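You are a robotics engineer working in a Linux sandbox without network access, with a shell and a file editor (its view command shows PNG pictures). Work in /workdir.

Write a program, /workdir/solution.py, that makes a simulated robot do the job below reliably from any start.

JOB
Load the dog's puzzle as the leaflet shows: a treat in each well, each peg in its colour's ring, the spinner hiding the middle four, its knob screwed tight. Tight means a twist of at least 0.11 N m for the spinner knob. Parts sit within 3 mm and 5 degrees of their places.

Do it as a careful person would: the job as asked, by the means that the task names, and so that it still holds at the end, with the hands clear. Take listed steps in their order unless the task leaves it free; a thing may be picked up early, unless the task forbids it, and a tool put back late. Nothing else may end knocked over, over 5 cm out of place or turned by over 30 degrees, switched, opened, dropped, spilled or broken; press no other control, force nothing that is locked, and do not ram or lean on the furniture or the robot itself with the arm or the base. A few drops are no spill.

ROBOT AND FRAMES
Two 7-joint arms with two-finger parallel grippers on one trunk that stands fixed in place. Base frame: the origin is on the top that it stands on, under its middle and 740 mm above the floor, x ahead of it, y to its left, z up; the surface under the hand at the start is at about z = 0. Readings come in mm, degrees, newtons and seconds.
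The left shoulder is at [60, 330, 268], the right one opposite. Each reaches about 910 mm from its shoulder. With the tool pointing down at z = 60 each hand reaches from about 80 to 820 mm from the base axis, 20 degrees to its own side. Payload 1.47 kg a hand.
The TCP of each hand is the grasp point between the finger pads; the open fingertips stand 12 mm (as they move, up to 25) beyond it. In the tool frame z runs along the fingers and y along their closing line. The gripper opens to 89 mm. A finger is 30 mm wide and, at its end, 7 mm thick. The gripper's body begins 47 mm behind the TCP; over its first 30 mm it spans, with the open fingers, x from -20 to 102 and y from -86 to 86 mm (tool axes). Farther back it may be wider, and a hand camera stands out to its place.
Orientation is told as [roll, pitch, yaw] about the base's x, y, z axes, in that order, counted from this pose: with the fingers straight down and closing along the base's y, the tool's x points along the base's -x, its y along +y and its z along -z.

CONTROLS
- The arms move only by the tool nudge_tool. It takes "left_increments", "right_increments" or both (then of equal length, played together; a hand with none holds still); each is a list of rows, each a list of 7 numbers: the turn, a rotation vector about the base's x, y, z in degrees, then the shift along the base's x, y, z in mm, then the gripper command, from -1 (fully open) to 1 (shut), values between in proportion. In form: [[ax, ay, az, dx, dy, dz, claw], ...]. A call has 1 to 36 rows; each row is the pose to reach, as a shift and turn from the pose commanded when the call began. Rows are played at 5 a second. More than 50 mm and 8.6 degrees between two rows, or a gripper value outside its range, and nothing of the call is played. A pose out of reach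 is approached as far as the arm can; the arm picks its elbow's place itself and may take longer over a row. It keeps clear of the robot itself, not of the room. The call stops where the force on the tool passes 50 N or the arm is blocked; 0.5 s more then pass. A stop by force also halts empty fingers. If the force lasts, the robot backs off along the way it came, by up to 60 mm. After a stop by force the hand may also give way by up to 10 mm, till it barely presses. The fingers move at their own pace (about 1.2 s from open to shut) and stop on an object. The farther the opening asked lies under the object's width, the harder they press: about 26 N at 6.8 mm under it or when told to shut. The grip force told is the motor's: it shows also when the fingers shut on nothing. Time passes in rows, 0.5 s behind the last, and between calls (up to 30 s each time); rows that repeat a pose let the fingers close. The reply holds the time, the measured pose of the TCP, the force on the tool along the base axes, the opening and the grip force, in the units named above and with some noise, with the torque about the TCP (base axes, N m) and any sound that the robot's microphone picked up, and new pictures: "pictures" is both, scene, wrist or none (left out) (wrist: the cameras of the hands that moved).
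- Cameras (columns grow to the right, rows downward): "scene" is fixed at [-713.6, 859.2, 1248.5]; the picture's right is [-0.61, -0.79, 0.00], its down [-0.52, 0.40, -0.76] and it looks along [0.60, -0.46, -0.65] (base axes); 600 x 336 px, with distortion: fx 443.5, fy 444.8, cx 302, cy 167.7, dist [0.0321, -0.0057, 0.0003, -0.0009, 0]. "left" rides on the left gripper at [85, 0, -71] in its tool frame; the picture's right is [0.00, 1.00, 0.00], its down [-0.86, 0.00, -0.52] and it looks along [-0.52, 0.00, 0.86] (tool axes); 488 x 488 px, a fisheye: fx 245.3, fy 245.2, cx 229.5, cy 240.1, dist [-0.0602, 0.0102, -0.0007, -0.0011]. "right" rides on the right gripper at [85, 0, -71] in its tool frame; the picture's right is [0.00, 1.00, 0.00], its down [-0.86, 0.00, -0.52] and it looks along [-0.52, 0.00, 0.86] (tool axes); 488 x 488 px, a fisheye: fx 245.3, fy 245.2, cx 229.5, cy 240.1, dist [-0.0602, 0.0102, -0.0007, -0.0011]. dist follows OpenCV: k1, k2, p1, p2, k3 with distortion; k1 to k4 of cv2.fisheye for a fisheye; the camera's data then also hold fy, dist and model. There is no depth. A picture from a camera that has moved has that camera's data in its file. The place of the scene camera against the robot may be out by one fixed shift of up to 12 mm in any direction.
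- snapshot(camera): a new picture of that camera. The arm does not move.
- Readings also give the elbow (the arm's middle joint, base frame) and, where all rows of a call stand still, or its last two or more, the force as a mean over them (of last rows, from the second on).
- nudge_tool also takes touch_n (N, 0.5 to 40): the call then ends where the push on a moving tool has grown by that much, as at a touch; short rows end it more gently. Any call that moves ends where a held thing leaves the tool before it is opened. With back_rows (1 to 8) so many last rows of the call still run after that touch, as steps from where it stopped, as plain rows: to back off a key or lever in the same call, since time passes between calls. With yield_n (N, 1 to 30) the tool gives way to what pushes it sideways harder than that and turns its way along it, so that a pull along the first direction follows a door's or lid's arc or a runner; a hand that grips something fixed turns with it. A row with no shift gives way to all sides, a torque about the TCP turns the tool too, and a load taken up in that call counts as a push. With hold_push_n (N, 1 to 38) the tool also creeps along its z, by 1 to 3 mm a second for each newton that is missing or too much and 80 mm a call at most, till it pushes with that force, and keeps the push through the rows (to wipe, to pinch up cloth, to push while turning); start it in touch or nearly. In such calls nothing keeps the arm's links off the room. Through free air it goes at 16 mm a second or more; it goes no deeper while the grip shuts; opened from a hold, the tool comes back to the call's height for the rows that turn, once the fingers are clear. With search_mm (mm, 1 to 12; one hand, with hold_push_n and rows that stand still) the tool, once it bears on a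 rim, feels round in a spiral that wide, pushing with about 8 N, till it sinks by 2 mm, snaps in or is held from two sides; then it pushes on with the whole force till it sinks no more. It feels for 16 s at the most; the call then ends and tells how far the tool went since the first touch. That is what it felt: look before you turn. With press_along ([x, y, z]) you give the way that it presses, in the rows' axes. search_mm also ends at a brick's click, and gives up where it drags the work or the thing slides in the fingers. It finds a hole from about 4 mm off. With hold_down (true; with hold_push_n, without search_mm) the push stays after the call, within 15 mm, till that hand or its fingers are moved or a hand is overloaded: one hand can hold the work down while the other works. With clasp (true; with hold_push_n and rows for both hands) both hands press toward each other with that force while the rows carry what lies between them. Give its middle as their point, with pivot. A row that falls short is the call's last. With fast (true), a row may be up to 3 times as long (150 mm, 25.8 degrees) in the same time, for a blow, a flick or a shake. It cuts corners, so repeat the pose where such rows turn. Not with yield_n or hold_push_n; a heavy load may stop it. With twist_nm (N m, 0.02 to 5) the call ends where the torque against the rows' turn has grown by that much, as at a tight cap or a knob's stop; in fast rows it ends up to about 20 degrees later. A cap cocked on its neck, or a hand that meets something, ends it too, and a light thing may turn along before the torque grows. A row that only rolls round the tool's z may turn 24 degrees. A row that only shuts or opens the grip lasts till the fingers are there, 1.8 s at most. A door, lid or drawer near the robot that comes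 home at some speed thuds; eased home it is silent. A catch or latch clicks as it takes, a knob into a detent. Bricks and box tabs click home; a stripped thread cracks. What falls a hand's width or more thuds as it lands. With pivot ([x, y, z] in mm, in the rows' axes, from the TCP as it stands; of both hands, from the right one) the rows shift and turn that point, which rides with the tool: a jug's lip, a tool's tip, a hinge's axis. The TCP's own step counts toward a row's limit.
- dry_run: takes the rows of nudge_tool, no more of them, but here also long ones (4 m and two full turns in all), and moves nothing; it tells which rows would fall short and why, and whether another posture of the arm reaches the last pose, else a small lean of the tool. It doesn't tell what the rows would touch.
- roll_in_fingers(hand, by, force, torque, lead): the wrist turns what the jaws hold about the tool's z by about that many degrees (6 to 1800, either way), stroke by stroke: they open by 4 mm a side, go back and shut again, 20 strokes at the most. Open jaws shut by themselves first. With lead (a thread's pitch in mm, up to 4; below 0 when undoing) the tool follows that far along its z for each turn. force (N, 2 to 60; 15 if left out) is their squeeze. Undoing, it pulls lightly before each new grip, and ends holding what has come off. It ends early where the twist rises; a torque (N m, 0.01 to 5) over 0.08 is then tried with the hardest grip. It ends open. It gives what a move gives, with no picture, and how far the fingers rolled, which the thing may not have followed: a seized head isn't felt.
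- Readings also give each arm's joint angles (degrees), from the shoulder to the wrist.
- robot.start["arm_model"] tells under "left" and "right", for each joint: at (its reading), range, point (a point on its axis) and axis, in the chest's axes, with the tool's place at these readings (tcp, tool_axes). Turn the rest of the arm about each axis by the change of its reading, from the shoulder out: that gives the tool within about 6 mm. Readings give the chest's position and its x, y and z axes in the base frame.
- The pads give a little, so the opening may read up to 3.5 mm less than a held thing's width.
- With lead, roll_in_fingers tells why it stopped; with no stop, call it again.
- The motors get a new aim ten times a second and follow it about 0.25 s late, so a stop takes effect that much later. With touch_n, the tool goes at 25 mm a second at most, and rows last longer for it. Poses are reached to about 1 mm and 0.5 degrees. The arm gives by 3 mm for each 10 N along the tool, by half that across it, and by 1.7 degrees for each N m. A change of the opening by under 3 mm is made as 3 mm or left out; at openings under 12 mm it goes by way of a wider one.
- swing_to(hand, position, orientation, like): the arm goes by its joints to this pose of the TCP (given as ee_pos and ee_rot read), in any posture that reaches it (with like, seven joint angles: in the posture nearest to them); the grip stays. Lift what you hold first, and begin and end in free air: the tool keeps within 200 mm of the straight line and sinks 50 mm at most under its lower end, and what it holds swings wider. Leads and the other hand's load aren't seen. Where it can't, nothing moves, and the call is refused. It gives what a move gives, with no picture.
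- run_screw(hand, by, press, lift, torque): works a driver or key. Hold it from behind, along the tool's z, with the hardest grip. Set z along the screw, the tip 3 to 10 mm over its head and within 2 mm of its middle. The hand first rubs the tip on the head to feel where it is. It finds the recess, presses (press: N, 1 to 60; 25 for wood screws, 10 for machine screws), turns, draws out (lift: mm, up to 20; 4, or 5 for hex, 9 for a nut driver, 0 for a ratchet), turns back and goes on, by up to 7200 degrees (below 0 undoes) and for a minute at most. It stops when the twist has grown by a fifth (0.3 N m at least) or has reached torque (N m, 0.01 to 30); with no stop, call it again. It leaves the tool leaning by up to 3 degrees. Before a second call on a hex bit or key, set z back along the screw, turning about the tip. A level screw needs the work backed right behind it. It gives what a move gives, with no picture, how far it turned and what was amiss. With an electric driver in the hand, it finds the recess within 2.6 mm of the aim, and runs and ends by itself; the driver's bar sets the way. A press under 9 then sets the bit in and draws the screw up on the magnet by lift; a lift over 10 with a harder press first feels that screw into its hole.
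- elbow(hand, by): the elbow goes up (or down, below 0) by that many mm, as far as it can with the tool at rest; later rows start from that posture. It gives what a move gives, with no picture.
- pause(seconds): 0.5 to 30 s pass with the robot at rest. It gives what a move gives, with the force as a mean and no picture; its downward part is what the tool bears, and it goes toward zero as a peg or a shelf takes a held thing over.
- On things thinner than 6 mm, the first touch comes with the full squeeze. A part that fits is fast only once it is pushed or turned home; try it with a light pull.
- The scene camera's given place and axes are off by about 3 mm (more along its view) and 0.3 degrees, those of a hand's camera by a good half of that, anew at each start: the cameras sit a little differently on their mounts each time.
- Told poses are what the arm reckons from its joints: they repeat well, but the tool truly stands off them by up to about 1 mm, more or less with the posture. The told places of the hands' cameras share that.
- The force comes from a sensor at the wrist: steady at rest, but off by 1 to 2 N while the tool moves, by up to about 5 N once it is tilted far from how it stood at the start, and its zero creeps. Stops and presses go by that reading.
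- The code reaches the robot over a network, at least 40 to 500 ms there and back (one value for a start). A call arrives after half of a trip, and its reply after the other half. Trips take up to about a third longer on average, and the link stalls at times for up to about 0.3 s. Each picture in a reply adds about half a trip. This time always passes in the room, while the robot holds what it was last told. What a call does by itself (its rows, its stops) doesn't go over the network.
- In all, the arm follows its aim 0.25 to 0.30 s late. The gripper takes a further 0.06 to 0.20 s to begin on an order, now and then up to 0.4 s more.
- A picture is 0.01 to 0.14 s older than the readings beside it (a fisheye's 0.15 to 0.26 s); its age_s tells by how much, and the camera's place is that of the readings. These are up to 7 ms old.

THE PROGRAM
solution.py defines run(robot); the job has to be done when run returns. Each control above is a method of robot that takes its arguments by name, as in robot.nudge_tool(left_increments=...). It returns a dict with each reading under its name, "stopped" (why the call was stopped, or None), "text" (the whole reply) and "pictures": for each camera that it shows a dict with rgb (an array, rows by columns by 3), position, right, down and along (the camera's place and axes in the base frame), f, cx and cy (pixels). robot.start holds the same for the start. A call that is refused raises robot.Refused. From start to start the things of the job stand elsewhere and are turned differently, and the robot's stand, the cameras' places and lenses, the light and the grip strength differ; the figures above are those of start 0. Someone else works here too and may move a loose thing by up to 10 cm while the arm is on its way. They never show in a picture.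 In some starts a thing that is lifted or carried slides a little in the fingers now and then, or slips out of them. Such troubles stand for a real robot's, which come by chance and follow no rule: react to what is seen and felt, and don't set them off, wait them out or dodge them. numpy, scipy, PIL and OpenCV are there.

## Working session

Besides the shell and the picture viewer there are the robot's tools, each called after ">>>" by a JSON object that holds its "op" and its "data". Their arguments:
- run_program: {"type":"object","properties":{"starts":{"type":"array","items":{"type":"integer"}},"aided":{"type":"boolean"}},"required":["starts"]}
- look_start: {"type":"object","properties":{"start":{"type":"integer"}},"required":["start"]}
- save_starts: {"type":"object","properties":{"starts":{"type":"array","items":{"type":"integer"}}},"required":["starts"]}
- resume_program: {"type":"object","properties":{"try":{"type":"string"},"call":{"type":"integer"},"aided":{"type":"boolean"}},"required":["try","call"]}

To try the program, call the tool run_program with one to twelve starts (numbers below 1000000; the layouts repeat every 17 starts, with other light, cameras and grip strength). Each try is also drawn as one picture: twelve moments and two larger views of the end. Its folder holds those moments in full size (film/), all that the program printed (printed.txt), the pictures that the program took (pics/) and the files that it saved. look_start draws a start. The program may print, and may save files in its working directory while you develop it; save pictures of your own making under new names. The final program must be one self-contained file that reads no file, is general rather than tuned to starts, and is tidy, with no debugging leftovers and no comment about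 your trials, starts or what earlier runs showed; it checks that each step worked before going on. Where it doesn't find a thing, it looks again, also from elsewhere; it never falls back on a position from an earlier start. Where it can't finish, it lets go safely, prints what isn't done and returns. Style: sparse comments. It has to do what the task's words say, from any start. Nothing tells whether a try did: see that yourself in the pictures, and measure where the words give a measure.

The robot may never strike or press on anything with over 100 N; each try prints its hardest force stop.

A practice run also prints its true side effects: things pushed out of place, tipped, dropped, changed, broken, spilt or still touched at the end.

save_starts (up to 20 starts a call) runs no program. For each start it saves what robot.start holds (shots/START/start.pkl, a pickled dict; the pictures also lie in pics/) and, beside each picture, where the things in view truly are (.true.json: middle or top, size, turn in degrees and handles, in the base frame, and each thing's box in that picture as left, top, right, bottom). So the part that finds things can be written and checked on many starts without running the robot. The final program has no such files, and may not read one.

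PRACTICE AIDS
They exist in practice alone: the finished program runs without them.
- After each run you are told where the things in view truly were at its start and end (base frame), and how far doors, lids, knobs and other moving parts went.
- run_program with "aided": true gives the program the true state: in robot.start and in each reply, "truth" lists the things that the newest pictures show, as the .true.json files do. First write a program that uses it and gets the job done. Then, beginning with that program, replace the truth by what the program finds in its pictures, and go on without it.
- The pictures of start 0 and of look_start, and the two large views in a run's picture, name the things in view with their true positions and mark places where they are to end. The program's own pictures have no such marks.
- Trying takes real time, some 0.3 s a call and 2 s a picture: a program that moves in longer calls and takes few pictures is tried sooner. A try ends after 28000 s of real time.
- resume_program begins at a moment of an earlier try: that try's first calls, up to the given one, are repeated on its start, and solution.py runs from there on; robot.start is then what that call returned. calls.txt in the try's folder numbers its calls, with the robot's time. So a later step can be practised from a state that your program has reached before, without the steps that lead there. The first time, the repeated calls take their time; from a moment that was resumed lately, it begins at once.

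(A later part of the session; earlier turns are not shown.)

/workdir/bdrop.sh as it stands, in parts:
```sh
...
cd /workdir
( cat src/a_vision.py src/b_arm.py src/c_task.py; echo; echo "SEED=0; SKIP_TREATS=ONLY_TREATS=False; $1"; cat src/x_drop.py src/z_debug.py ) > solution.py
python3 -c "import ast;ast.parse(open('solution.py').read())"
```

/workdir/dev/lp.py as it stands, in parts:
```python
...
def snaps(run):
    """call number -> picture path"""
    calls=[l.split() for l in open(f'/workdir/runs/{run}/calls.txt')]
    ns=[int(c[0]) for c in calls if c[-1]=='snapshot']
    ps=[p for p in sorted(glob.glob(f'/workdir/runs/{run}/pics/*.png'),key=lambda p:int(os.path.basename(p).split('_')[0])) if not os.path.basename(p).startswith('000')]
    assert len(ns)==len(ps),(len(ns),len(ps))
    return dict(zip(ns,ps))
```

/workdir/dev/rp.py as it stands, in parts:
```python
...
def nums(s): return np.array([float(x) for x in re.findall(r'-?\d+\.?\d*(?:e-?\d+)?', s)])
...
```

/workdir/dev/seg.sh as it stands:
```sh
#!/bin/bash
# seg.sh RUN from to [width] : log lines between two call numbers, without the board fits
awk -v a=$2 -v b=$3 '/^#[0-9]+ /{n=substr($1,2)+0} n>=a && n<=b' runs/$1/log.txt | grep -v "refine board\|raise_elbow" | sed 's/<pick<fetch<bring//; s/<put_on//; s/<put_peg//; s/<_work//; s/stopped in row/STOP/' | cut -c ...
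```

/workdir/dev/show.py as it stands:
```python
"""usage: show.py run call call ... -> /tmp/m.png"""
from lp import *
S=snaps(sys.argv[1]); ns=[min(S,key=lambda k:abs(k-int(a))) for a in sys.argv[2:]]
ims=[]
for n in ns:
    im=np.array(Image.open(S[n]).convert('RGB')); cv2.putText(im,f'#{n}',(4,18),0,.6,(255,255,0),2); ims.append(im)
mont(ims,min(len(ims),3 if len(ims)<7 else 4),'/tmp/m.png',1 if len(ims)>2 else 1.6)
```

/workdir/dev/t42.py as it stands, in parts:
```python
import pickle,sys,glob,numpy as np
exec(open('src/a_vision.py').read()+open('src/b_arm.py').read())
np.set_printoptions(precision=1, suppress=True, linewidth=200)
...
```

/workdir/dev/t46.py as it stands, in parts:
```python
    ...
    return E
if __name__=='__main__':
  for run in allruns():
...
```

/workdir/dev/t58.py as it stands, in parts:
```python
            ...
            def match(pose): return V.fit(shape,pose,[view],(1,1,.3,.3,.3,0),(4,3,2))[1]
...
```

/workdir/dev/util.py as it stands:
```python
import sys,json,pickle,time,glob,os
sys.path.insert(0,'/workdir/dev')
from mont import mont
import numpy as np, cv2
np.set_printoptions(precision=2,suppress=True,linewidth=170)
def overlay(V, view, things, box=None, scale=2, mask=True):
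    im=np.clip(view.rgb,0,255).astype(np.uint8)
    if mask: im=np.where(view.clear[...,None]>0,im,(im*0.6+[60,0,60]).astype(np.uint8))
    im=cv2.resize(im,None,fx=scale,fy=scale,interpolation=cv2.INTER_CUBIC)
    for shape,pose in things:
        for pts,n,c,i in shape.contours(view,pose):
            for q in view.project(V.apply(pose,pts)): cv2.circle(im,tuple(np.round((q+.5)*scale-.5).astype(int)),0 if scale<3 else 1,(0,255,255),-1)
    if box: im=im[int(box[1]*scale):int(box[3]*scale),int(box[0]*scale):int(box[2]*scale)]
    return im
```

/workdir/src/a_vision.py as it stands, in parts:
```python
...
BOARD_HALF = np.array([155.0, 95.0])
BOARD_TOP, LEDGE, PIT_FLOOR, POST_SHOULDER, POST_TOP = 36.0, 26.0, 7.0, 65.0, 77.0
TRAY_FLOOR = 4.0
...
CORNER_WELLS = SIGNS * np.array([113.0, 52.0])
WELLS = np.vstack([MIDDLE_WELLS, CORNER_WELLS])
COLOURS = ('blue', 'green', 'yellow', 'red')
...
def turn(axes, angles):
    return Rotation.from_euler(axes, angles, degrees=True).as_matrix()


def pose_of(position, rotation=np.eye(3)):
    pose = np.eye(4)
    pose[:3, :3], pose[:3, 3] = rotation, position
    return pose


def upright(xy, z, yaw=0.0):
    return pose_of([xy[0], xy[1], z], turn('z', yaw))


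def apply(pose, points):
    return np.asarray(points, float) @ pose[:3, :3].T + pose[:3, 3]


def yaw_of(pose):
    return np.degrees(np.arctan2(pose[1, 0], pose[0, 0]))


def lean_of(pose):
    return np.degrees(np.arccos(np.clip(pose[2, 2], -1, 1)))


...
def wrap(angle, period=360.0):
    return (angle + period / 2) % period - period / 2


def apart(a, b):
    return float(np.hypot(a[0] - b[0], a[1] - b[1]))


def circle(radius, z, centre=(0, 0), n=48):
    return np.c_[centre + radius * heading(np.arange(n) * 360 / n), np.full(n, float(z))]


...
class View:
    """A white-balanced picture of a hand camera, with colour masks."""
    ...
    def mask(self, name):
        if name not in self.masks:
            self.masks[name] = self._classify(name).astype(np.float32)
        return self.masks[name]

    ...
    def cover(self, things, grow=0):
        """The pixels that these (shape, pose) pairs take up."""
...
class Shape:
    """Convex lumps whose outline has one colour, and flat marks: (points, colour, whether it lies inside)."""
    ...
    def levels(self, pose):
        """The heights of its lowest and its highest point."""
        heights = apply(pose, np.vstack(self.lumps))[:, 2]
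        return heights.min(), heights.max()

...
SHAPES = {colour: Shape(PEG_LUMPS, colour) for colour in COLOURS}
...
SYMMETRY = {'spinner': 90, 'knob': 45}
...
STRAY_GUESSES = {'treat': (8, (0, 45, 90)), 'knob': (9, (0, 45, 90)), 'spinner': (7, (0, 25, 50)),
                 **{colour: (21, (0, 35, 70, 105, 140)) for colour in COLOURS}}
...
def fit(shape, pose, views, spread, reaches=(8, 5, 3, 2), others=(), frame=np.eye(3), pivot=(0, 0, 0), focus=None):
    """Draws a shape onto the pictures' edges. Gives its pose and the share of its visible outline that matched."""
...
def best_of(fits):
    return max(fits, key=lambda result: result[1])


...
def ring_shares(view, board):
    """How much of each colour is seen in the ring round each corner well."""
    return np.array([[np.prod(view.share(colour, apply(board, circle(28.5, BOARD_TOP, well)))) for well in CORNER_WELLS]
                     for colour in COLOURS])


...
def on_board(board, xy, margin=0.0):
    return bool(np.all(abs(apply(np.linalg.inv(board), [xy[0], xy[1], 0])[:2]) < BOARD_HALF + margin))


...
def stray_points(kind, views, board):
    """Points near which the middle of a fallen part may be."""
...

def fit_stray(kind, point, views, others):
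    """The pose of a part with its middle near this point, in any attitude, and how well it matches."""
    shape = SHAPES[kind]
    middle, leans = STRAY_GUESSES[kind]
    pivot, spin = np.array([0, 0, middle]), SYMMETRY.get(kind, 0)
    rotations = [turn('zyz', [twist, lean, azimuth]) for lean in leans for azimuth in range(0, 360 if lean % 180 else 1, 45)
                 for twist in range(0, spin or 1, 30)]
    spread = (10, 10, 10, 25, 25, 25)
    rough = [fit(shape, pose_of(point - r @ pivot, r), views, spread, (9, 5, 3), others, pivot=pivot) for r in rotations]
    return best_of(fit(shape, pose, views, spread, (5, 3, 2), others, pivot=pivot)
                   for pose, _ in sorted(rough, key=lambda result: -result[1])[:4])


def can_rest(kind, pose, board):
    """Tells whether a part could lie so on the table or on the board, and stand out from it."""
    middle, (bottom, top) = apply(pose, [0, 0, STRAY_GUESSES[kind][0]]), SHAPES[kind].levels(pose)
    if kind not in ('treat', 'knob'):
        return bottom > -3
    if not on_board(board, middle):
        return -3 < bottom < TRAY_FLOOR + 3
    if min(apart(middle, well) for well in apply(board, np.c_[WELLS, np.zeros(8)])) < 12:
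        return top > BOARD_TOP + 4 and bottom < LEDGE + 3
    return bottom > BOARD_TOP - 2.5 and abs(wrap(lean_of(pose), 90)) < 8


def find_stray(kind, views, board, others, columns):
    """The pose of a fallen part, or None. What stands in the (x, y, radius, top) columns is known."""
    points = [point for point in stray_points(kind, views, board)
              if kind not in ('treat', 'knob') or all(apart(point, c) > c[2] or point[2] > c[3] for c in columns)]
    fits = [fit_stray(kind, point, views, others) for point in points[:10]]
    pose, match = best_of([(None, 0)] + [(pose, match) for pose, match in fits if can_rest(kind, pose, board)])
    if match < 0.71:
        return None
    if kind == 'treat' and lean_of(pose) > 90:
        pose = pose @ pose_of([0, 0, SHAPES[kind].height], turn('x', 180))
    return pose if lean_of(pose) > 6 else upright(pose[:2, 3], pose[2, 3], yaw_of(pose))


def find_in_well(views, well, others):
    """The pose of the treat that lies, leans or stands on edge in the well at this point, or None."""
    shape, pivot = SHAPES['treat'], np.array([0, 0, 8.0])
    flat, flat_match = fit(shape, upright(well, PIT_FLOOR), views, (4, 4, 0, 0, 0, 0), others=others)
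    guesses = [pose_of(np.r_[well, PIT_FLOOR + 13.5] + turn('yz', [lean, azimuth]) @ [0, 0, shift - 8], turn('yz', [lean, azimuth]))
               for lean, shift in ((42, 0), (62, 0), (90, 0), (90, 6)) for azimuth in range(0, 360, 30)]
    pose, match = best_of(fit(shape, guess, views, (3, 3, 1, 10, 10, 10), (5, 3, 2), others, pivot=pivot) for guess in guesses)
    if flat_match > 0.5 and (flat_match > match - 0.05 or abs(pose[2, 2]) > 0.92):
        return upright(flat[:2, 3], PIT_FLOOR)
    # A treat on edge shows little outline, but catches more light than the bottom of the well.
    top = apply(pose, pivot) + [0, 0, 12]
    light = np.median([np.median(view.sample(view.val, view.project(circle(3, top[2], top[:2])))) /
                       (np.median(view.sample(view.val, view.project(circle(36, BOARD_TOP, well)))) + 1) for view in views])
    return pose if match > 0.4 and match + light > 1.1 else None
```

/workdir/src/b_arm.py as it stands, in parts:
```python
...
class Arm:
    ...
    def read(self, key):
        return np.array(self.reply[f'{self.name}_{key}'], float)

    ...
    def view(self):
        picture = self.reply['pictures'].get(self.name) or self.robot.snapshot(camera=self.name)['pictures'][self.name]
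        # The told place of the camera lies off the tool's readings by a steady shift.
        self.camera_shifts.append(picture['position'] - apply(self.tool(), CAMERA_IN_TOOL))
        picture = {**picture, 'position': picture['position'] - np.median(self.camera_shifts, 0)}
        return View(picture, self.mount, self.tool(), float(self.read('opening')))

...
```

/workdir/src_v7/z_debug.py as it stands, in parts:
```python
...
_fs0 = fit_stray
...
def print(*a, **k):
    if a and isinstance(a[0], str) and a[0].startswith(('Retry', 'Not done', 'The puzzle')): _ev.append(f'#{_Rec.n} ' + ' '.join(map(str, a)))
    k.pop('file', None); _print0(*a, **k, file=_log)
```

```bash
cd /workdir; cat dev/lp.py; dev/seg.sh 030_start11 36 51 200; cd dev; python3 show.py 030_start11 38 46 48 50
```

```text
from util import *
sys.path.insert(0,'/workdir/src'); import a_vision as V
from PIL import Image
CAM=np.array([[0,1,0],[-0.8555,0,-0.5178],[-0.5178,0,0.8555]])
def view_of(path, mount=np.zeros(6), opening=40., V=V):
    J=json.load(open(path.replace('.png','.json')))
    J['rgb']=np.array(Image.open(path).convert('RGB'))
    A=np.array([J['right'],J['down'],J['along']]); u,_,vt=np.linalg.svd(A.T@CAM); R=u@vt
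    tool=V.pose_of(np.array(J['position'])-R@[85,0,-71],R)
    return V.View(J,np.array(mount,float),tool,opening)
def snaps(run):
    """call number -> picture path"""
    calls=[l.split() for l in open(f'/workdir/runs/{run}/calls.txt')]
    ns=[int(c[0]) for c in calls if c[-1]=='snapshot']
    ps=[p for p in sorted(glob.glob(f'/workdir/runs/{run}/pics/*.png'),key=lambda p:int(os.path.basename(p).split('_')[0])) if not os.path.basename(p).startswith('000')]
    assert len(ns)==len(ps),(len(ns),len(ps))
    return dict(zip(ns,ps))
#36 t73.5 r lower<_ins {'touch_n': 3} p[298.4, -369.0, 89.1] r[0.1, 0.3, -109.1] F[-0.1, -0.2, -0.7] T0.01 w29.6/22.0 J3=9.8 
Retrying: HARNESS blue let go 6.6 off
#37 t75.4 r grip<let_go  p[298.2, -369.0, 88.9] r[0.1, 0.3, -109.1] F[-0.1, -0.2, -0.6] T0.01 w43.2/0.1 J3=9.8 
#38 t76.9 r move<rise<let_go  p[297.9, -368.9, 145.3] r[0.1, 0.3, -109.1] F[-0.1, -0.2, -0.5] T0.0 w43.2/0.0 J3=8.1 
   fit measure blue [ 291.48 -368.39   29.92] yaw 89.1 lean 0.0 d[ 0.02 -0.09  3.92] m0.34
#40 t80.0 r grip<press_home<_ph  p[298.1, -368.9, 145.0] r[0.0, 0.3, -109.1] F[-0.1, -0.2, -0.4] T0.01 w0.0/18.2 J3=8.1 
#41 t81.3 r move<press_home<_ph  p[291.6, -368.8, 115.3] r[0.0, 0.3, -109.1] F[0.3, 0.3, -0.1] T0.01 w0.0/17.6 J3=9.3 
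#42 t84.4 r move<press_home<_ph {'touch_n': 3} p[292.0, -368.9, 106.5] r[0.0, 0.3, -109.1] F[-0.3, 0.1, 0.5] T0.0 w0.0/15.9 J3=9.4 STOP 11 (right hand): the force on the tool changed by as much as was
#43 t85.7 r move<rise<press_home<_ph  p[291.4, -368.1, 145.1] r[0.2, 0.3, -109.1] F[-0.1, 0.0, -0.1] T0.0 w0.0/18.0 J3=8.3 
Retrying: PRESS False [([-0.0, 0.0, 55.0], 19)]
Retrying: it is not seated
#44 t87.6 r grip<let_go<recover  p[291.5, -368.0, 144.9] r[0.1, 0.3, -109.1] F[-0.1, 0.1, 0.1] T0.0 w14.1/0.1 J3=8.3 
#45 t90.3 r travel<look_round<examine<_examine<recover  p[326.9, -373.8, 145.0] r[-0.2, -0.4, -69.3] F[0.1, 0.2, -0.4] T0.01 w88.8/0.1 J3=1.3 
#47 t96.0 r travel<look_round<examine<_examine<recover  p[326.5, -373.9, 144.7] r[0.0, -0.3, 170.4] F[-0.1, 0.1, -0.4] T0.01 w88.8/0.0 J3=25.6 
#49 t101.8 r travel<look_round<examine<_examine<recover  p[326.3, -374.2, 144.7] r[-0.2, -0.1, 50.6] F[0.0, -0.1, -0.3] T0.01 w88.8/0.1 J3=47.9 
   stray blue from [ 294.12 -368.24   44.  ] mid [ 291.61 -368.22   55.07] lean 23 low 23.0 m0.63
Retrying: EXAMINED None [([-1.0, 1.0, 55.0], 19)]
```

View /tmp/m.png

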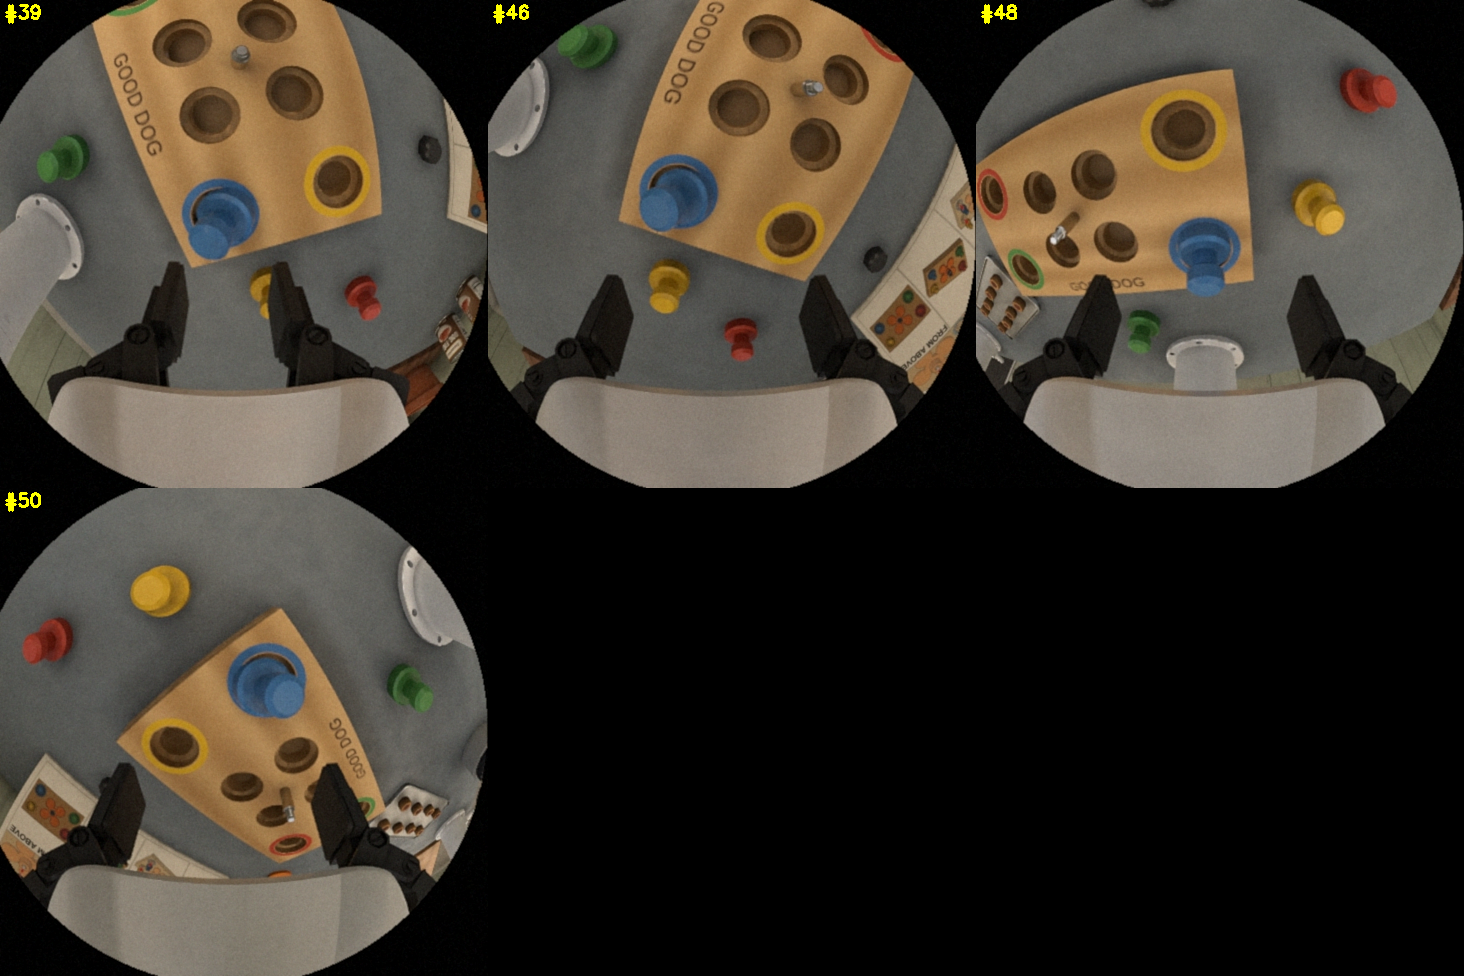

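```bash
cd /workdir/dev; cat > strayset.py <<'E'
"""collects the look_round triples of runs with truth -> /tmp/strayset.pkl"""
from rp import *
out=[]
for run in sys.argv[1:]:
    S=snaps(run); L=pickle.load(open(f'/workdir/runs/{run}/log.pkl','rb'))
    mounts={'left':np.zeros(6),'right':np.zeros(6)}; n=0; hand='left'; board=None; calls=[]; kind=None
    for l in open(f'/workdir/runs/{run}/log.txt'):
        m=re.match(r'#(\d+) t\S+ (\w) (\S+)',l)
        if m:
            n=int(m.group(1)); hand={'l':'left','r':'right'}[m.group(2)]
            if m.group(3).startswith('travel<look_round') and n+1 in S: calls.append(n)
            continue
        if l.strip().startswith('calibrate'): mounts[hand]=nums(l)[:6]; continue
        m=re.match(r'\s+fit refine board \[(.*?)\] yaw (\S+) lean (\S+) d.* m(\S+)',l)
        if m and float(m.group(4))>.7: board=V.upright(nums(m.group(1))[:2],0,float(m.group(2)))
        m=re.search(r'HARNESS (\w+)',l)
        if m: kind=m.group(1)
        if 'EXAMINED' in l:
            cs=calls[-3:]; calls=[]
            tr=None
            for c in cs:
                R=L[c+1][2]; t=R.get('truth',[]); t=t['things'] if isinstance(t,dict) else t
                for x in t:
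                    if 'peg' in x['name'] and kind in x['name']: tr=x
            out.append(dict(run=run,calls=cs,kind=kind,board=board,hand=hand,mount=mounts[hand],truth=tr,
               pics=[(S[c+1],{k:L[c][2][hand+'_'+k] for k in('ee_pos','ee_rot','opening')}) for c in cs]))
pickle.dump(out,open('/tmp/strayset.pkl','wb'))
print(len(out)); print(out[0]['truth'])
import collections
print(collections.Counter((o['run'],o['kind'],None if o['truth'] is None else (tuple(np.round(np.array(o['truth']['centre'])/4)*4),o['truth']['tilt'])) for o in out))
E
python3 strayset.py 030_start11 030_start2 030_start30
```

```text
282
None
Counter({('030_start11', 'blue', None): 122, ('030_start30', 'blue', None): 112, ('030_start2', 'yellow', None): 24, ('030_start2', 'red', None): 17, ('030_start2', 'green', None): 5, ('030_start2', 'blue', None): 2})
```

```bash
cd /workdir/dev; python3 - <<'E'
import pickle
L=pickle.load(open('/workdir/runs/030_start11/log.pkl','rb'))
t=L[46][2]['truth']; t=t['things'] if isinstance(t,dict) else t
for x in t:
    if 'peg' in x['name']: print(x)
E
grep -n "truth\|tilt" x*.py ../src/x_drop.py 2>/dev/null | head
```

```text
{'name': 'puzzle peg', 'centre': [426.0, -542.0, 26.0], 'size': [46.0, 46.0, 51.0], 'yaw': -6.0, 'tilt': 0, 'foot_top_z': [0.0, 51.0]}
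{'name': 'puzzle peg', 'centre': [310.0, -481.0, 26.0], 'size': [46.0, 46.0, 51.0], 'yaw': -131.0, 'tilt': 0, 'foot_top_z': [0.0, 51.0]}
{'name': 'puzzle peg', 'centre': [164.0, -261.0, 26.0], 'size': [46.0, 46.0, 51.0], 'yaw': -141.0, 'tilt': 0, 'foot_top_z': [0.0, 51.0]}
{'name': 'puzzle peg', 'centre': [291.0, -368.0, 55.0], 'size': [46.0, 46.0, 51.0], 'yaw': -30.0, 'tilt': 19, 'foot_top_z': [20.0, 89.0]}
../src/x_drop.py:32:    tilt = -55 if how in ('side', 'tilt') else a.stance()[4]
../src/x_drop.py:34:        yaw = a.yaw_for(xy, roll); R = tool_pose([0, 0, 0, yaw, tilt]); P = R @ self.held
../src/x_drop.py:36:        return np.r_[xy - mid[:2], (floor + 4 - low) if how == 'side' else 140, yaw, tilt]
../src/x_drop.py:46:    tr = next((R['truth'] for _, _, R in self.robot.log[::-1] if isinstance(R, dict) and 'truth' in R), [])
../src/x_drop.py:48:    odd = [(t['centre'], t['tilt']) for t in tr if name in t['name'] and 'tin' not in t['name'] and (t['tilt'] % 180 > 3 or t['centre'][2] not in (12, 16)) and apart(t['centre'], xy) < 220]
../src/x_drop.py:50:    print(f"Retrying: EXAMINED {self.kind} stray", None if s is None else (apply(s, [0, 0, SHAPES[self.kind].height / 2]).round(1), round(lean_of(s))), 'truth', odd)
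../src/x_drop.py:55:    tr = next((R['truth'] for _, _, R in _Rec.me.log[::-1] if isinstance(R, dict) and 'truth' in R), [])
../src/x_drop.py:57:    t = [((t['centre'][:2] - well).round().tolist(), t['tilt']) for t in tr if t['name'] == 'dog treat' and apart(t['centre'], well) < 20]
```

```bash
cd /workdir/dev; sed -i "s/if 'peg' in x\['name'\] and kind in x\['name'\]: tr=x/if 'peg' in x['name'] and x['tilt']>3: tr=x/" strayset.py; python3 strayset.py 030_start11 030_start2 030_start30 | tail -1 | sed 's/np.float64//g' | cut -c1-1500
cat > straytest.py <<'E'
from rp import *
import time
D=pickle.load(open('/tmp/strayset.pkl','rb'))
def views_of(o):
    vs=[]
    for p,R in o['pics']:
        J=json.load(open(p.replace('.png','.json'))); J['rgb']=np.array(Image.open(p).convert('RGB'))
        tool=V.pose_of(R['ee_pos'],V.turn('xyz',R['ee_rot'])@V.TOOL_DOWN)
        J['position']=V.apply(tool,[85,0,-71])+[0,0,{'left':-0.1,'right':-0.5}[o['hand']]]
        vs.append(V.View(J,o['mount'],tool,R['opening']))
    return vs
def fill(kind,pose,views):
    a=b=0
    for v in views:
        c=v.cover([(V.SHAPES[kind],pose)])*v.clear
        a+=np.sum(c*v.mask(V.SHAPES[kind].colour)); b+=c.sum()
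    return a/max(b,1)
if __name__=='__main__':
    seen={}
    for o in D:
        if len(o['pics'])<2: continue
        t=o['truth']; xy=np.array(o['pics'][0][1]['ee_pos'][:2])
        key=(o['run'],o['kind'],tuple((xy/60).round()))
        seen[key]=seen.get(key,0)+1
        d=V.apart(xy,t['centre']) if t else 999
        if seen[key]>(2 if d<200 else 1) or V.apart(xy,o['board'][:2,3])>330: continue
        vs=views_of(o); kind=o['kind']
        for pt in V.stray_points(kind,vs,o['board']):
            p,m=V.fit_stray(kind,pt,vs,[(V.POST,o['board'])])
            mid=V.apply(p,[0,0,25.5]); err=np.linalg.norm(mid-t['centre']) if t else -1
            print(o['run'][4:],o['calls'][0],kind,f'd{d:.0f} pt{pt.round()} err {err:.1f} lean {V.lean_of(p):.0f}/{t and t["tilt"]} low {V.SHAPES[kind].levels(p)[0]:.0f} m{m:.2f} fill {fill(kind,p,vs):.2f}')
E
time python3 straytest.py
```

```text
Counter({('030_start11', 'blue', (((292.0), (-368.0), (56.0)), 19)): 114, ('030_start30', 'blue', (((212.0), (-120.0), (56.0)), 22)): 104, ('030_start2', 'yellow', (((332.0), (-16.0), (56.0)), 19)): 21, ('030_start2', 'red', (((112.0), (-76.0), (56.0)), 19)): 16, ('030_start11', 'blue', None): 8, ('030_start30', 'blue', None): 8, ('030_start2', 'green', (((152.0), (-184.0), (48.0)), 73)): 4, ('030_start2', 'yellow', None): 3, ('030_start2', 'blue', (((352.0), (-132.0), (48.0)), 73)): 1, ('030_start2', 'blue', None): 1, ('030_start2', 'green', None): 1, ('030_start2', 'red', None): 1})
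start11 45 blue d36 pt[ 294. -368.   44.] err 0.8 lean 23/19 low 23 m0.62 fill 0.95
start11 123 blue d62 pt[ 294. -368.   45.] err 1.0 lean 23/19 low 23 m0.49 fill 0.96
start11 140 blue d135 pt[ 294. -370.   44.] err 3.5 lean 26/19 low 22 m0.58 fill 0.89
start11 179 blue d186 pt[ 299. -367.   45.] err 4.3 lean 26/19 low 19 m0.60 fill 0.93
start11 195 blue d223 pt[ 298. -370.   44.] err 3.9 lean 17/19 low 24 m0.72 fill 0.88
start11 211 blue d36 pt[ 294. -367.   43.] err 1.0 lean 21/19 low 22 m0.59 fill 0.95
start11 286 blue d62 pt[ 294. -369.   44.] err 1.2 lean 23/19 low 22 m0.59 fill 0.96
start11 303 blue d135 pt[ 294. -369.   45.] err 1.2 lean 20/19 low 23 m0.68 fill 0.93
start11 342 blue d185 pt[ 302. -366.   49.] err 5.0 lean 16/19 low 25 m0.63 fill 0.92
start2 33 blue d23 pt[ 353. -126.   46.] err 0.7 lean 74/73 low 17 m0.73 fill 0.90
start2 55 blue d999 pt[ 337. -244.   17.] err -1.0 lean 0/None low -1 m0.81 fill 0.97
start2 114 green d23 pt[ 144. -179.   46.] err 0.6 lean 73/73 low 17 m0.65 fill 0.94
start2 163 green d171 pt[ 142. -178.   42.] err 0.6 lean 73/73 low 16 m0.78 fill 0.90
start2 187 green d999 pt[ 340. -239.   17.] err -1.0 lean 0/None low -0 m0.97 fill 0.96
start2 241 yellow d5 pt[332. -18.  39.] err 25.6 lean 134/19 low 5 m0.50 fill 0.97
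start2 277 yellow d21 pt[331. -18.  40.] err 26.1 lean 139/19 low 3 m0.49 fill 0.99
start2 283 yellow d176 pt[330. -17.  45.] err 1.1 lean 21/19 low 25 m0.74 fill 0.98
start2 290 yellow d145 pt[332. -18.  42.] err 22.4 lean 134/19 low 8 m0.52 fill 0.97
start2 329 yellow d138 pt[333. -19.  42.] err 23.7 lean 134/19 low 7 m0.57 fill 0.98
start2 383 yellow d174 pt[324. -11.  52.] err 6.7 lean 16/19 low 27 m0.56 fill 0.96
start2 429 yellow d110 pt[331. -18.  42.] err 1.2 lean 19/19 low 24 m0.72 fill 0.99
start2 453 yellow d999 pt[439.   1.  17.] err -1.0 lean 0/None low 0 m0.83 fill 0.95
start2 509 red d7 pt[111. -74.  42.] err 26.0 lean 144/19 low 2 m0.50 fill 0.95
start2 546 red d221 pt[119. -71.  47.] err 4.0 lean 21/19 low 24 m0.71 fill 0.95
start2 660 red d91 pt[112. -74.  42.] err 1.6 lean 19/19 low 22 m0.87 fill 0.97
start2 686 red d999 pt[161.  59.  17.] err -1.0 lean 0/None low -0 m0.97 fill 0.95
start30 55 blue d8 pt[ 218. -123.   44.] err 0.6 lean 22/22 low 24 m0.55 fill 0.95
start30 99 blue d163 pt[ 218. -121.   48.] err 5.1 lean 31/22 low 24 m0.55 fill 0.91
start30 111 blue d114 pt[ 219. -126.   40.] err 16.1 lean 124/22 low 16 m0.46 fill 0.92
start30 127 blue d229 pt[ 217. -123.   34.] err 31.2 lean 124/22 low 4 m0.66 fill 0.76
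start30 164 blue d261 pt[ 234. -132.   53.] err 20.7 lean 17/22 low 33 m0.72 fill 0.83
start30 205 blue d133 pt[ 212. -121.   44.] err 4.8 lean 20/22 low 24 m0.56 fill 0.86
start30 221 blue d65 pt[ 218. -123.   45.] err 0.6 lean 23/22 low 24 m0.58 fill 0.93
start30 288 blue d162 pt[ 217. -123.   47.] err 0.6 lean 22/22 low 24 m0.68 fill 0.93
start30 301 blue d113 pt[ 218. -124.   48.] err 3.7 lean 35/22 low 24 m0.56 fill 0.95
start30 420 blue d65 pt[ 218. -123.   45.] err 1.2 lean 23/22 low 23 m0.57 fill 0.93
start30 570 blue d12 pt[ 218. -123.   44.] err 0.8 lean 23/22 low 24 m0.59 fill 0.95
start30 1067 blue d230 pt[ 216. -122.   32.] err 23.7 lean 124/22 low 10 m0.75 fill 0.77
real	0m30.810s
user	0m30.860s
sys	0m0.156s
```

```bash
cd /workdir; cp -r src src_v8; python3 - <<'E'
import re
p='src/a_vision.py'; s=open(p).read()
old=s[s.index("def fit_stray("):s.index("def find_in_well(")]
new='''def can_rest(kind, pose, board):
    """Tells whether a part could lie so on the table or on the board, and stand out from it."""
    middle, (bottom, top) = apply(pose, [0, 0, STRAY_GUESSES[kind][0]]), SHAPES[kind].levels(pose)
    if kind not in ('treat', 'knob'):
        points = apply(np.linalg.inv(board) @ pose, np.vstack(SHAPES[kind].lumps))
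        sunk = points[np.all(abs(points) < np.r_[BOARD_HALF, BOARD_TOP] - 6, axis=1)]
        in_wells = np.linalg.norm(sunk[:, None, :2] - WELLS, axis=2).min(1) < 29
        return bottom > -3 and np.all(in_wells & (sunk[:, 2] > PIT_FLOOR + 5))
    if not on_board(board, middle):
        return -3 < bottom < TRAY_FLOOR + 3
    if min(apart(middle, well) for well in apply(board, np.c_[WELLS, np.zeros(8)])) < 12:
        return top > BOARD_TOP + 4 and bottom < LEDGE + 3
    return bottom > BOARD_TOP - 2.5 and abs(wrap(lean_of(pose), 90)) < 8


def fit_stray(kind, point, views, board, others):
    """The pose of a part with its middle near this point, in any attitude, and how well it matches."""
    shape = SHAPES[kind]
    middle, leans = STRAY_GUESSES[kind]
    pivot, spin = np.array([0, 0, middle]), SYMMETRY.get(kind, 0)
    rotations = [turn('zyz', [twist, lean, azimuth]) for lean in leans for azimuth in range(0, 360 if lean % 180 else 1, 45)
                 for twist in range(0, spin or 1, 30)]
    spread = (10, 10, 10, 25, 25, 25)
    rough = [fit(shape, pose_of(point - r @ pivot, r), views, spread, (9, 5, 3), others, pivot=pivot) for r in rotations]
    rough.sort(key=lambda result: -result[1] - 0.2 * (kind in COLOURS and can_rest(kind, result[0], board)))
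    fits = [fit(shape, pose, views, spread, (5, 3, 2), others, pivot=pivot) for pose, _ in rough[:4]]
    return best_of([(None, 0)] + [(pose, match) for pose, match in fits if can_rest(kind, pose, board)])


def hangs_in_ring(kind, pose, views, board):
    """Tells whether a peg is seen so at a corner well, where the ring of its colour may hide its outline."""
    covers = [view.cover([(SHAPES[kind], pose)]) * view.clear for view in views]
    filled = sum(np.sum(cover * view.mask(kind)) for cover, view in zip(covers, views)) > 0.88 * np.sum(covers)
    return filled and min(apart(pose[:2, 3], well) for well in apply(board, np.c_[CORNER_WELLS, np.zeros(4)])) < 45


def find_stray(kind, views, board, others, columns):
    """The pose of a fallen part, or None. What stands in the (x, y, radius, top) columns is known."""
    points = [point for point in stray_points(kind, views, board)
              if kind not in ('treat', 'knob') or all(apart(point, c) > c[2] or point[2] > c[3] for c in columns)]
    pose, match = best_of([(None, 0)] + [fit_stray(kind, point, views, board, others) for point in points[:10]])
    if match < 0.71 and not (match > 0.4 and kind in COLOURS and hangs_in_ring(kind, pose, views, board)):
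        return None
    if kind == 'treat' and lean_of(pose) > 90:
        pose = pose @ pose_of([0, 0, SHAPES[kind].height], turn('x', 180))
    return pose if lean_of(pose) > 6 else upright(pose[:2, 3], pose[2, 3], yaw_of(pose))


'''
s=s.replace(old,new); open(p,'w').write(s)
p='src/z_debug.py'; s=open(p).read()
s=s.replace("""def fit_stray(kind, point, views, others):
    p, m = _fs0(kind, point, views, others)
    print(""","""def fit_stray(kind, point, views, board, others):
    p, m = _fs0(kind, point, views, board, others)
    print(f'   stray {kind} from {point} none' if p is None else """)
open(p,'w').write(s)
p='dev/straytest.py'; s=open(p).read()
s=s.replace("p,m=V.fit_stray(kind,pt,vs,[(V.POST,o['board'])])","p,m=V.fit_stray(kind,pt,vs,o['board'],[(V.POST,o['board'])])\n            if p is None: print(o['run'][4:],o['calls'][0],kind,f'd{d:.0f} NONE'); continue")
open(p,'w').write(s)
E
cd dev; time python3 straytest.py
```

```text
start11 45 blue d36 pt[ 294. -368.   44.] err 0.8 lean 23/19 low 23 m0.62 fill 0.95
start11 123 blue d62 pt[ 294. -368.   45.] err 1.0 lean 23/19 low 23 m0.49 fill 0.96
start11 140 blue d135 pt[ 294. -370.   44.] err 3.5 lean 26/19 low 22 m0.58 fill 0.89
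start11 179 blue d186 pt[ 299. -367.   45.] err 4.3 lean 26/19 low 19 m0.60 fill 0.93
start11 195 blue d223 pt[ 298. -370.   44.] err 3.9 lean 17/19 low 24 m0.72 fill 0.88
start11 211 blue d36 pt[ 294. -367.   43.] err 1.1 lean 22/19 low 22 m0.60 fill 0.95
start11 286 blue d62 pt[ 294. -369.   44.] err 1.2 lean 23/19 low 22 m0.59 fill 0.96
start11 303 blue d135 pt[ 294. -369.   45.] err 1.2 lean 20/19 low 23 m0.68 fill 0.93
start11 342 blue d185 pt[ 302. -366.   49.] err 5.0 lean 16/19 low 25 m0.63 fill 0.92
start2 33 blue d23 pt[ 353. -126.   46.] err 0.7 lean 74/73 low 17 m0.73 fill 0.90
start2 55 blue d999 pt[ 337. -244.   17.] err -1.0 lean 0/None low -1 m0.81 fill 0.97
start2 114 green d23 pt[ 144. -179.   46.] err 0.6 lean 73/73 low 17 m0.65 fill 0.94
start2 163 green d171 pt[ 142. -178.   42.] err 0.6 lean 73/73 low 16 m0.78 fill 0.90
start2 187 green d999 pt[ 340. -239.   17.] err -1.0 lean 0/None low -0 m0.97 fill 0.96
start2 241 yellow d5 NONE
start2 277 yellow d21 pt[331. -18.  40.] err 2.0 lean 25/19 low 22 m0.34 fill 0.99
start2 283 yellow d176 pt[330. -17.  45.] err 1.1 lean 21/19 low 25 m0.74 fill 0.98
start2 290 yellow d145 pt[332. -18.  42.] err 3.4 lean 31/19 low 24 m0.51 fill 0.99
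start2 329 yellow d138 pt[333. -19.  42.] err 10.8 lean 33/19 low 12 m0.50 fill 0.99
start2 383 yellow d174 pt[324. -11.  52.] err 6.7 lean 16/19 low 27 m0.56 fill 0.96
start2 429 yellow d110 pt[331. -18.  42.] err 1.2 lean 19/19 low 24 m0.72 fill 0.99
start2 453 yellow d999 pt[439.   1.  17.] err -1.0 lean 0/None low 0 m0.83 fill 0.95
start2 509 red d7 pt[111. -74.  42.] err 4.1 lean 31/19 low 18 m0.34 fill 0.97
start2 546 red d221 pt[119. -71.  47.] err 4.0 lean 21/19 low 24 m0.71 fill 0.95
start2 660 red d91 pt[112. -74.  42.] err 1.6 lean 19/19 low 22 m0.87 fill 0.97
start2 686 red d999 pt[161.  59.  17.] err -1.0 lean 0/None low -0 m0.97 fill 0.95
start30 55 blue d8 pt[ 218. -123.   44.] err 0.6 lean 22/22 low 24 m0.55 fill 0.95
start30 99 blue d163 pt[ 218. -121.   48.] err 5.1 lean 31/22 low 24 m0.55 fill 0.91
start30 111 blue d114 pt[ 219. -126.   40.] err 16.1 lean 124/22 low 16 m0.46 fill 0.92
start30 127 blue d229 pt[ 217. -123.   34.] err 5.8 lean 12/22 low 25 m0.66 fill 0.84
start30 164 blue d261 pt[ 234. -132.   53.] err 20.7 lean 17/22 low 33 m0.72 fill 0.83
start30 205 blue d133 pt[ 212. -121.   44.] err 4.8 lean 20/22 low 24 m0.56 fill 0.86
start30 221 blue d65 pt[ 218. -123.   45.] err 0.6 lean 23/22 low 24 m0.58 fill 0.93
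start30 288 blue d162 pt[ 217. -123.   47.] err 0.6 lean 22/22 low 24 m0.68 fill 0.93
start30 301 blue d113 pt[ 218. -124.   48.] err 3.7 lean 35/22 low 24 m0.56 fill 0.95
start30 420 blue d65 pt[ 218. -123.   45.] err 0.9 lean 23/22 low 23 m0.67 fill 0.93
start30 570 blue d12 pt[ 218. -123.   44.] err 0.8 lean 23/22 low 24 m0.59 fill 0.95
start30 1067 blue d230 pt[ 216. -122.   32.] err 19.9 lean 65/22 low 13 m0.70 fill 0.75
real	0m33.601s
user	0m33.851s
sys	0m0.100s
```

```bash
cd /workdir/dev; python3 - <<'E'
p='straytest.py'; s=open(p).read()
s=s.replace("p,m=V.fit_stray(kind,pt,vs,o['board'],[(V.POST,o['board'])])","p,m=V.fit_stray(kind,pt,vs,o['board'],[(V.POST,o['board']),(RING,ring)])")
s=s.replace("        for pt in V.stray_points","        W=V.CORNER_WELLS[np.argmax(sum(V.ring_shares(v,o['board']) for v in vs)[V.COLOURS.index(kind)])]; ring=o['board']@V.upright(W,36)\n        for pt in V.stray_points")
s=s.replace("def fill(","RING=V.Shape([V.circle(float(sys.argv[1]) if len(sys.argv)>1 else 31,0)])\ndef fill(")
open(p,'w').write(s)
E
python3 straytest.py 31 | cut -c6-200; python3 show.py 030_start2 242 244 246 510 512 514
```

```text
11 45 blue d36 pt[ 294. -368.   44.] err 1.4 lean 18/19 low 23 m1.00 fill 0.95
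11 123 blue d62 pt[ 294. -368.   45.] err 1.2 lean 17/19 low 23 m1.00 fill 0.96
11 140 blue d135 pt[ 294. -370.   44.] err 1.1 lean 19/19 low 23 m0.92 fill 0.92
11 179 blue d186 pt[ 299. -367.   45.] err 2.1 lean 24/19 low 22 m0.64 fill 0.97
11 195 blue d223 pt[ 298. -370.   44.] err 5.2 lean 52/19 low 23 m0.44 fill 0.87
11 211 blue d36 pt[ 294. -367.   43.] err 1.9 lean 16/19 low 23 m1.00 fill 0.93
11 286 blue d62 pt[ 294. -369.   44.] err 2.2 lean 16/19 low 23 m1.00 fill 0.95
11 303 blue d135 pt[ 294. -369.   45.] err 1.5 lean 19/19 low 22 m0.98 fill 0.92
11 342 blue d185 pt[ 302. -366.   49.] err 2.6 lean 29/19 low 23 m0.97 fill 0.95
2 33 blue d23 pt[ 353. -126.   46.] err 1.2 lean 74/73 low 17 m1.00 fill 0.90
2 55 blue d999 pt[ 337. -244.   17.] err -1.0 lean 0/None low -1 m0.81 fill 0.97
2 114 green d23 pt[ 144. -179.   46.] err 0.6 lean 75/73 low 17 m0.97 fill 0.94
2 163 green d171 pt[ 142. -178.   42.] err 1.6 lean 75/73 low 16 m0.86 fill 0.89
2 187 green d999 pt[ 340. -239.   17.] err -1.0 lean 0/None low -0 m0.97 fill 0.96
2 241 yellow d5 pt[332. -18.  39.] err 0.6 lean 19/19 low 25 m1.00 fill 0.99
2 277 yellow d21 pt[331. -18.  40.] err 1.6 lean 24/19 low 22 m0.71 fill 0.98
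2 283 yellow d176 pt[330. -17.  45.] err 5.6 lean 12/19 low 27 m0.97 fill 0.97
2 290 yellow d145 pt[332. -18.  42.] err 3.9 lean 34/19 low 25 m0.73 fill 0.95
2 329 yellow d138 pt[333. -19.  42.] err 0.9 lean 20/19 low 24 m0.76 fill 0.99
2 383 yellow d174 pt[324. -11.  52.] err 1.1 lean 19/19 low 25 m0.96 fill 0.97
2 429 yellow d110 pt[331. -18.  42.] err 2.5 lean 21/19 low 23 m0.97 fill 0.99
2 453 yellow d999 pt[439.   1.  17.] err -1.0 lean 0/None low 0 m0.83 fill 0.95
2 509 red d7 pt[111. -74.  42.] err 1.2 lean 19/19 low 23 m1.00 fill 0.98
2 546 red d221 pt[119. -71.  47.] err 5.4 lean 78/19 low 31 m0.74 fill 0.86
2 660 red d91 pt[112. -74.  42.] err 1.2 lean 23/19 low 22 m1.00 fill 0.97
2 686 red d999 pt[161.  59.  17.] err -1.0 lean 0/None low -0 m0.97 fill 0.95
30 55 blue d8 pt[ 218. -123.   44.] err 0.5 lean 21/22 low 24 m0.98 fill 0.94
30 99 blue d163 pt[ 218. -121.   48.] err 0.4 lean 22/22 low 24 m1.00 fill 0.93
30 111 blue d114 NONE
30 127 blue d229 NONE
30 164 blue d261 pt[ 234. -132.   53.] err 15.9 lean 32/22 low 29 m0.76 fill 0.87
30 205 blue d133 pt[ 212. -121.   44.] err 5.0 lean 10/22 low 25 m0.88 fill 0.85
30 221 blue d65 pt[ 218. -123.   45.] err 2.8 lean 15/22 low 24 m0.93 fill 0.89
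30 288 blue d162 pt[ 217. -123.   47.] err 0.9 lean 21/22 low 24 m0.98 fill 0.93
30 301 blue d113 pt[ 218. -124.   48.] err 0.4 lean 21/22 low 24 m1.00 fill 0.94
30 420 blue d65 pt[ 218. -123.   45.] err 2.1 lean 18/22 low 23 m1.00 fill 0.90
30 570 blue d12 pt[ 218. -123.   44.] err 0.9 lean 22/22 low 24 m1.00 fill 0.95
30 1067 blue d230 NONE
```

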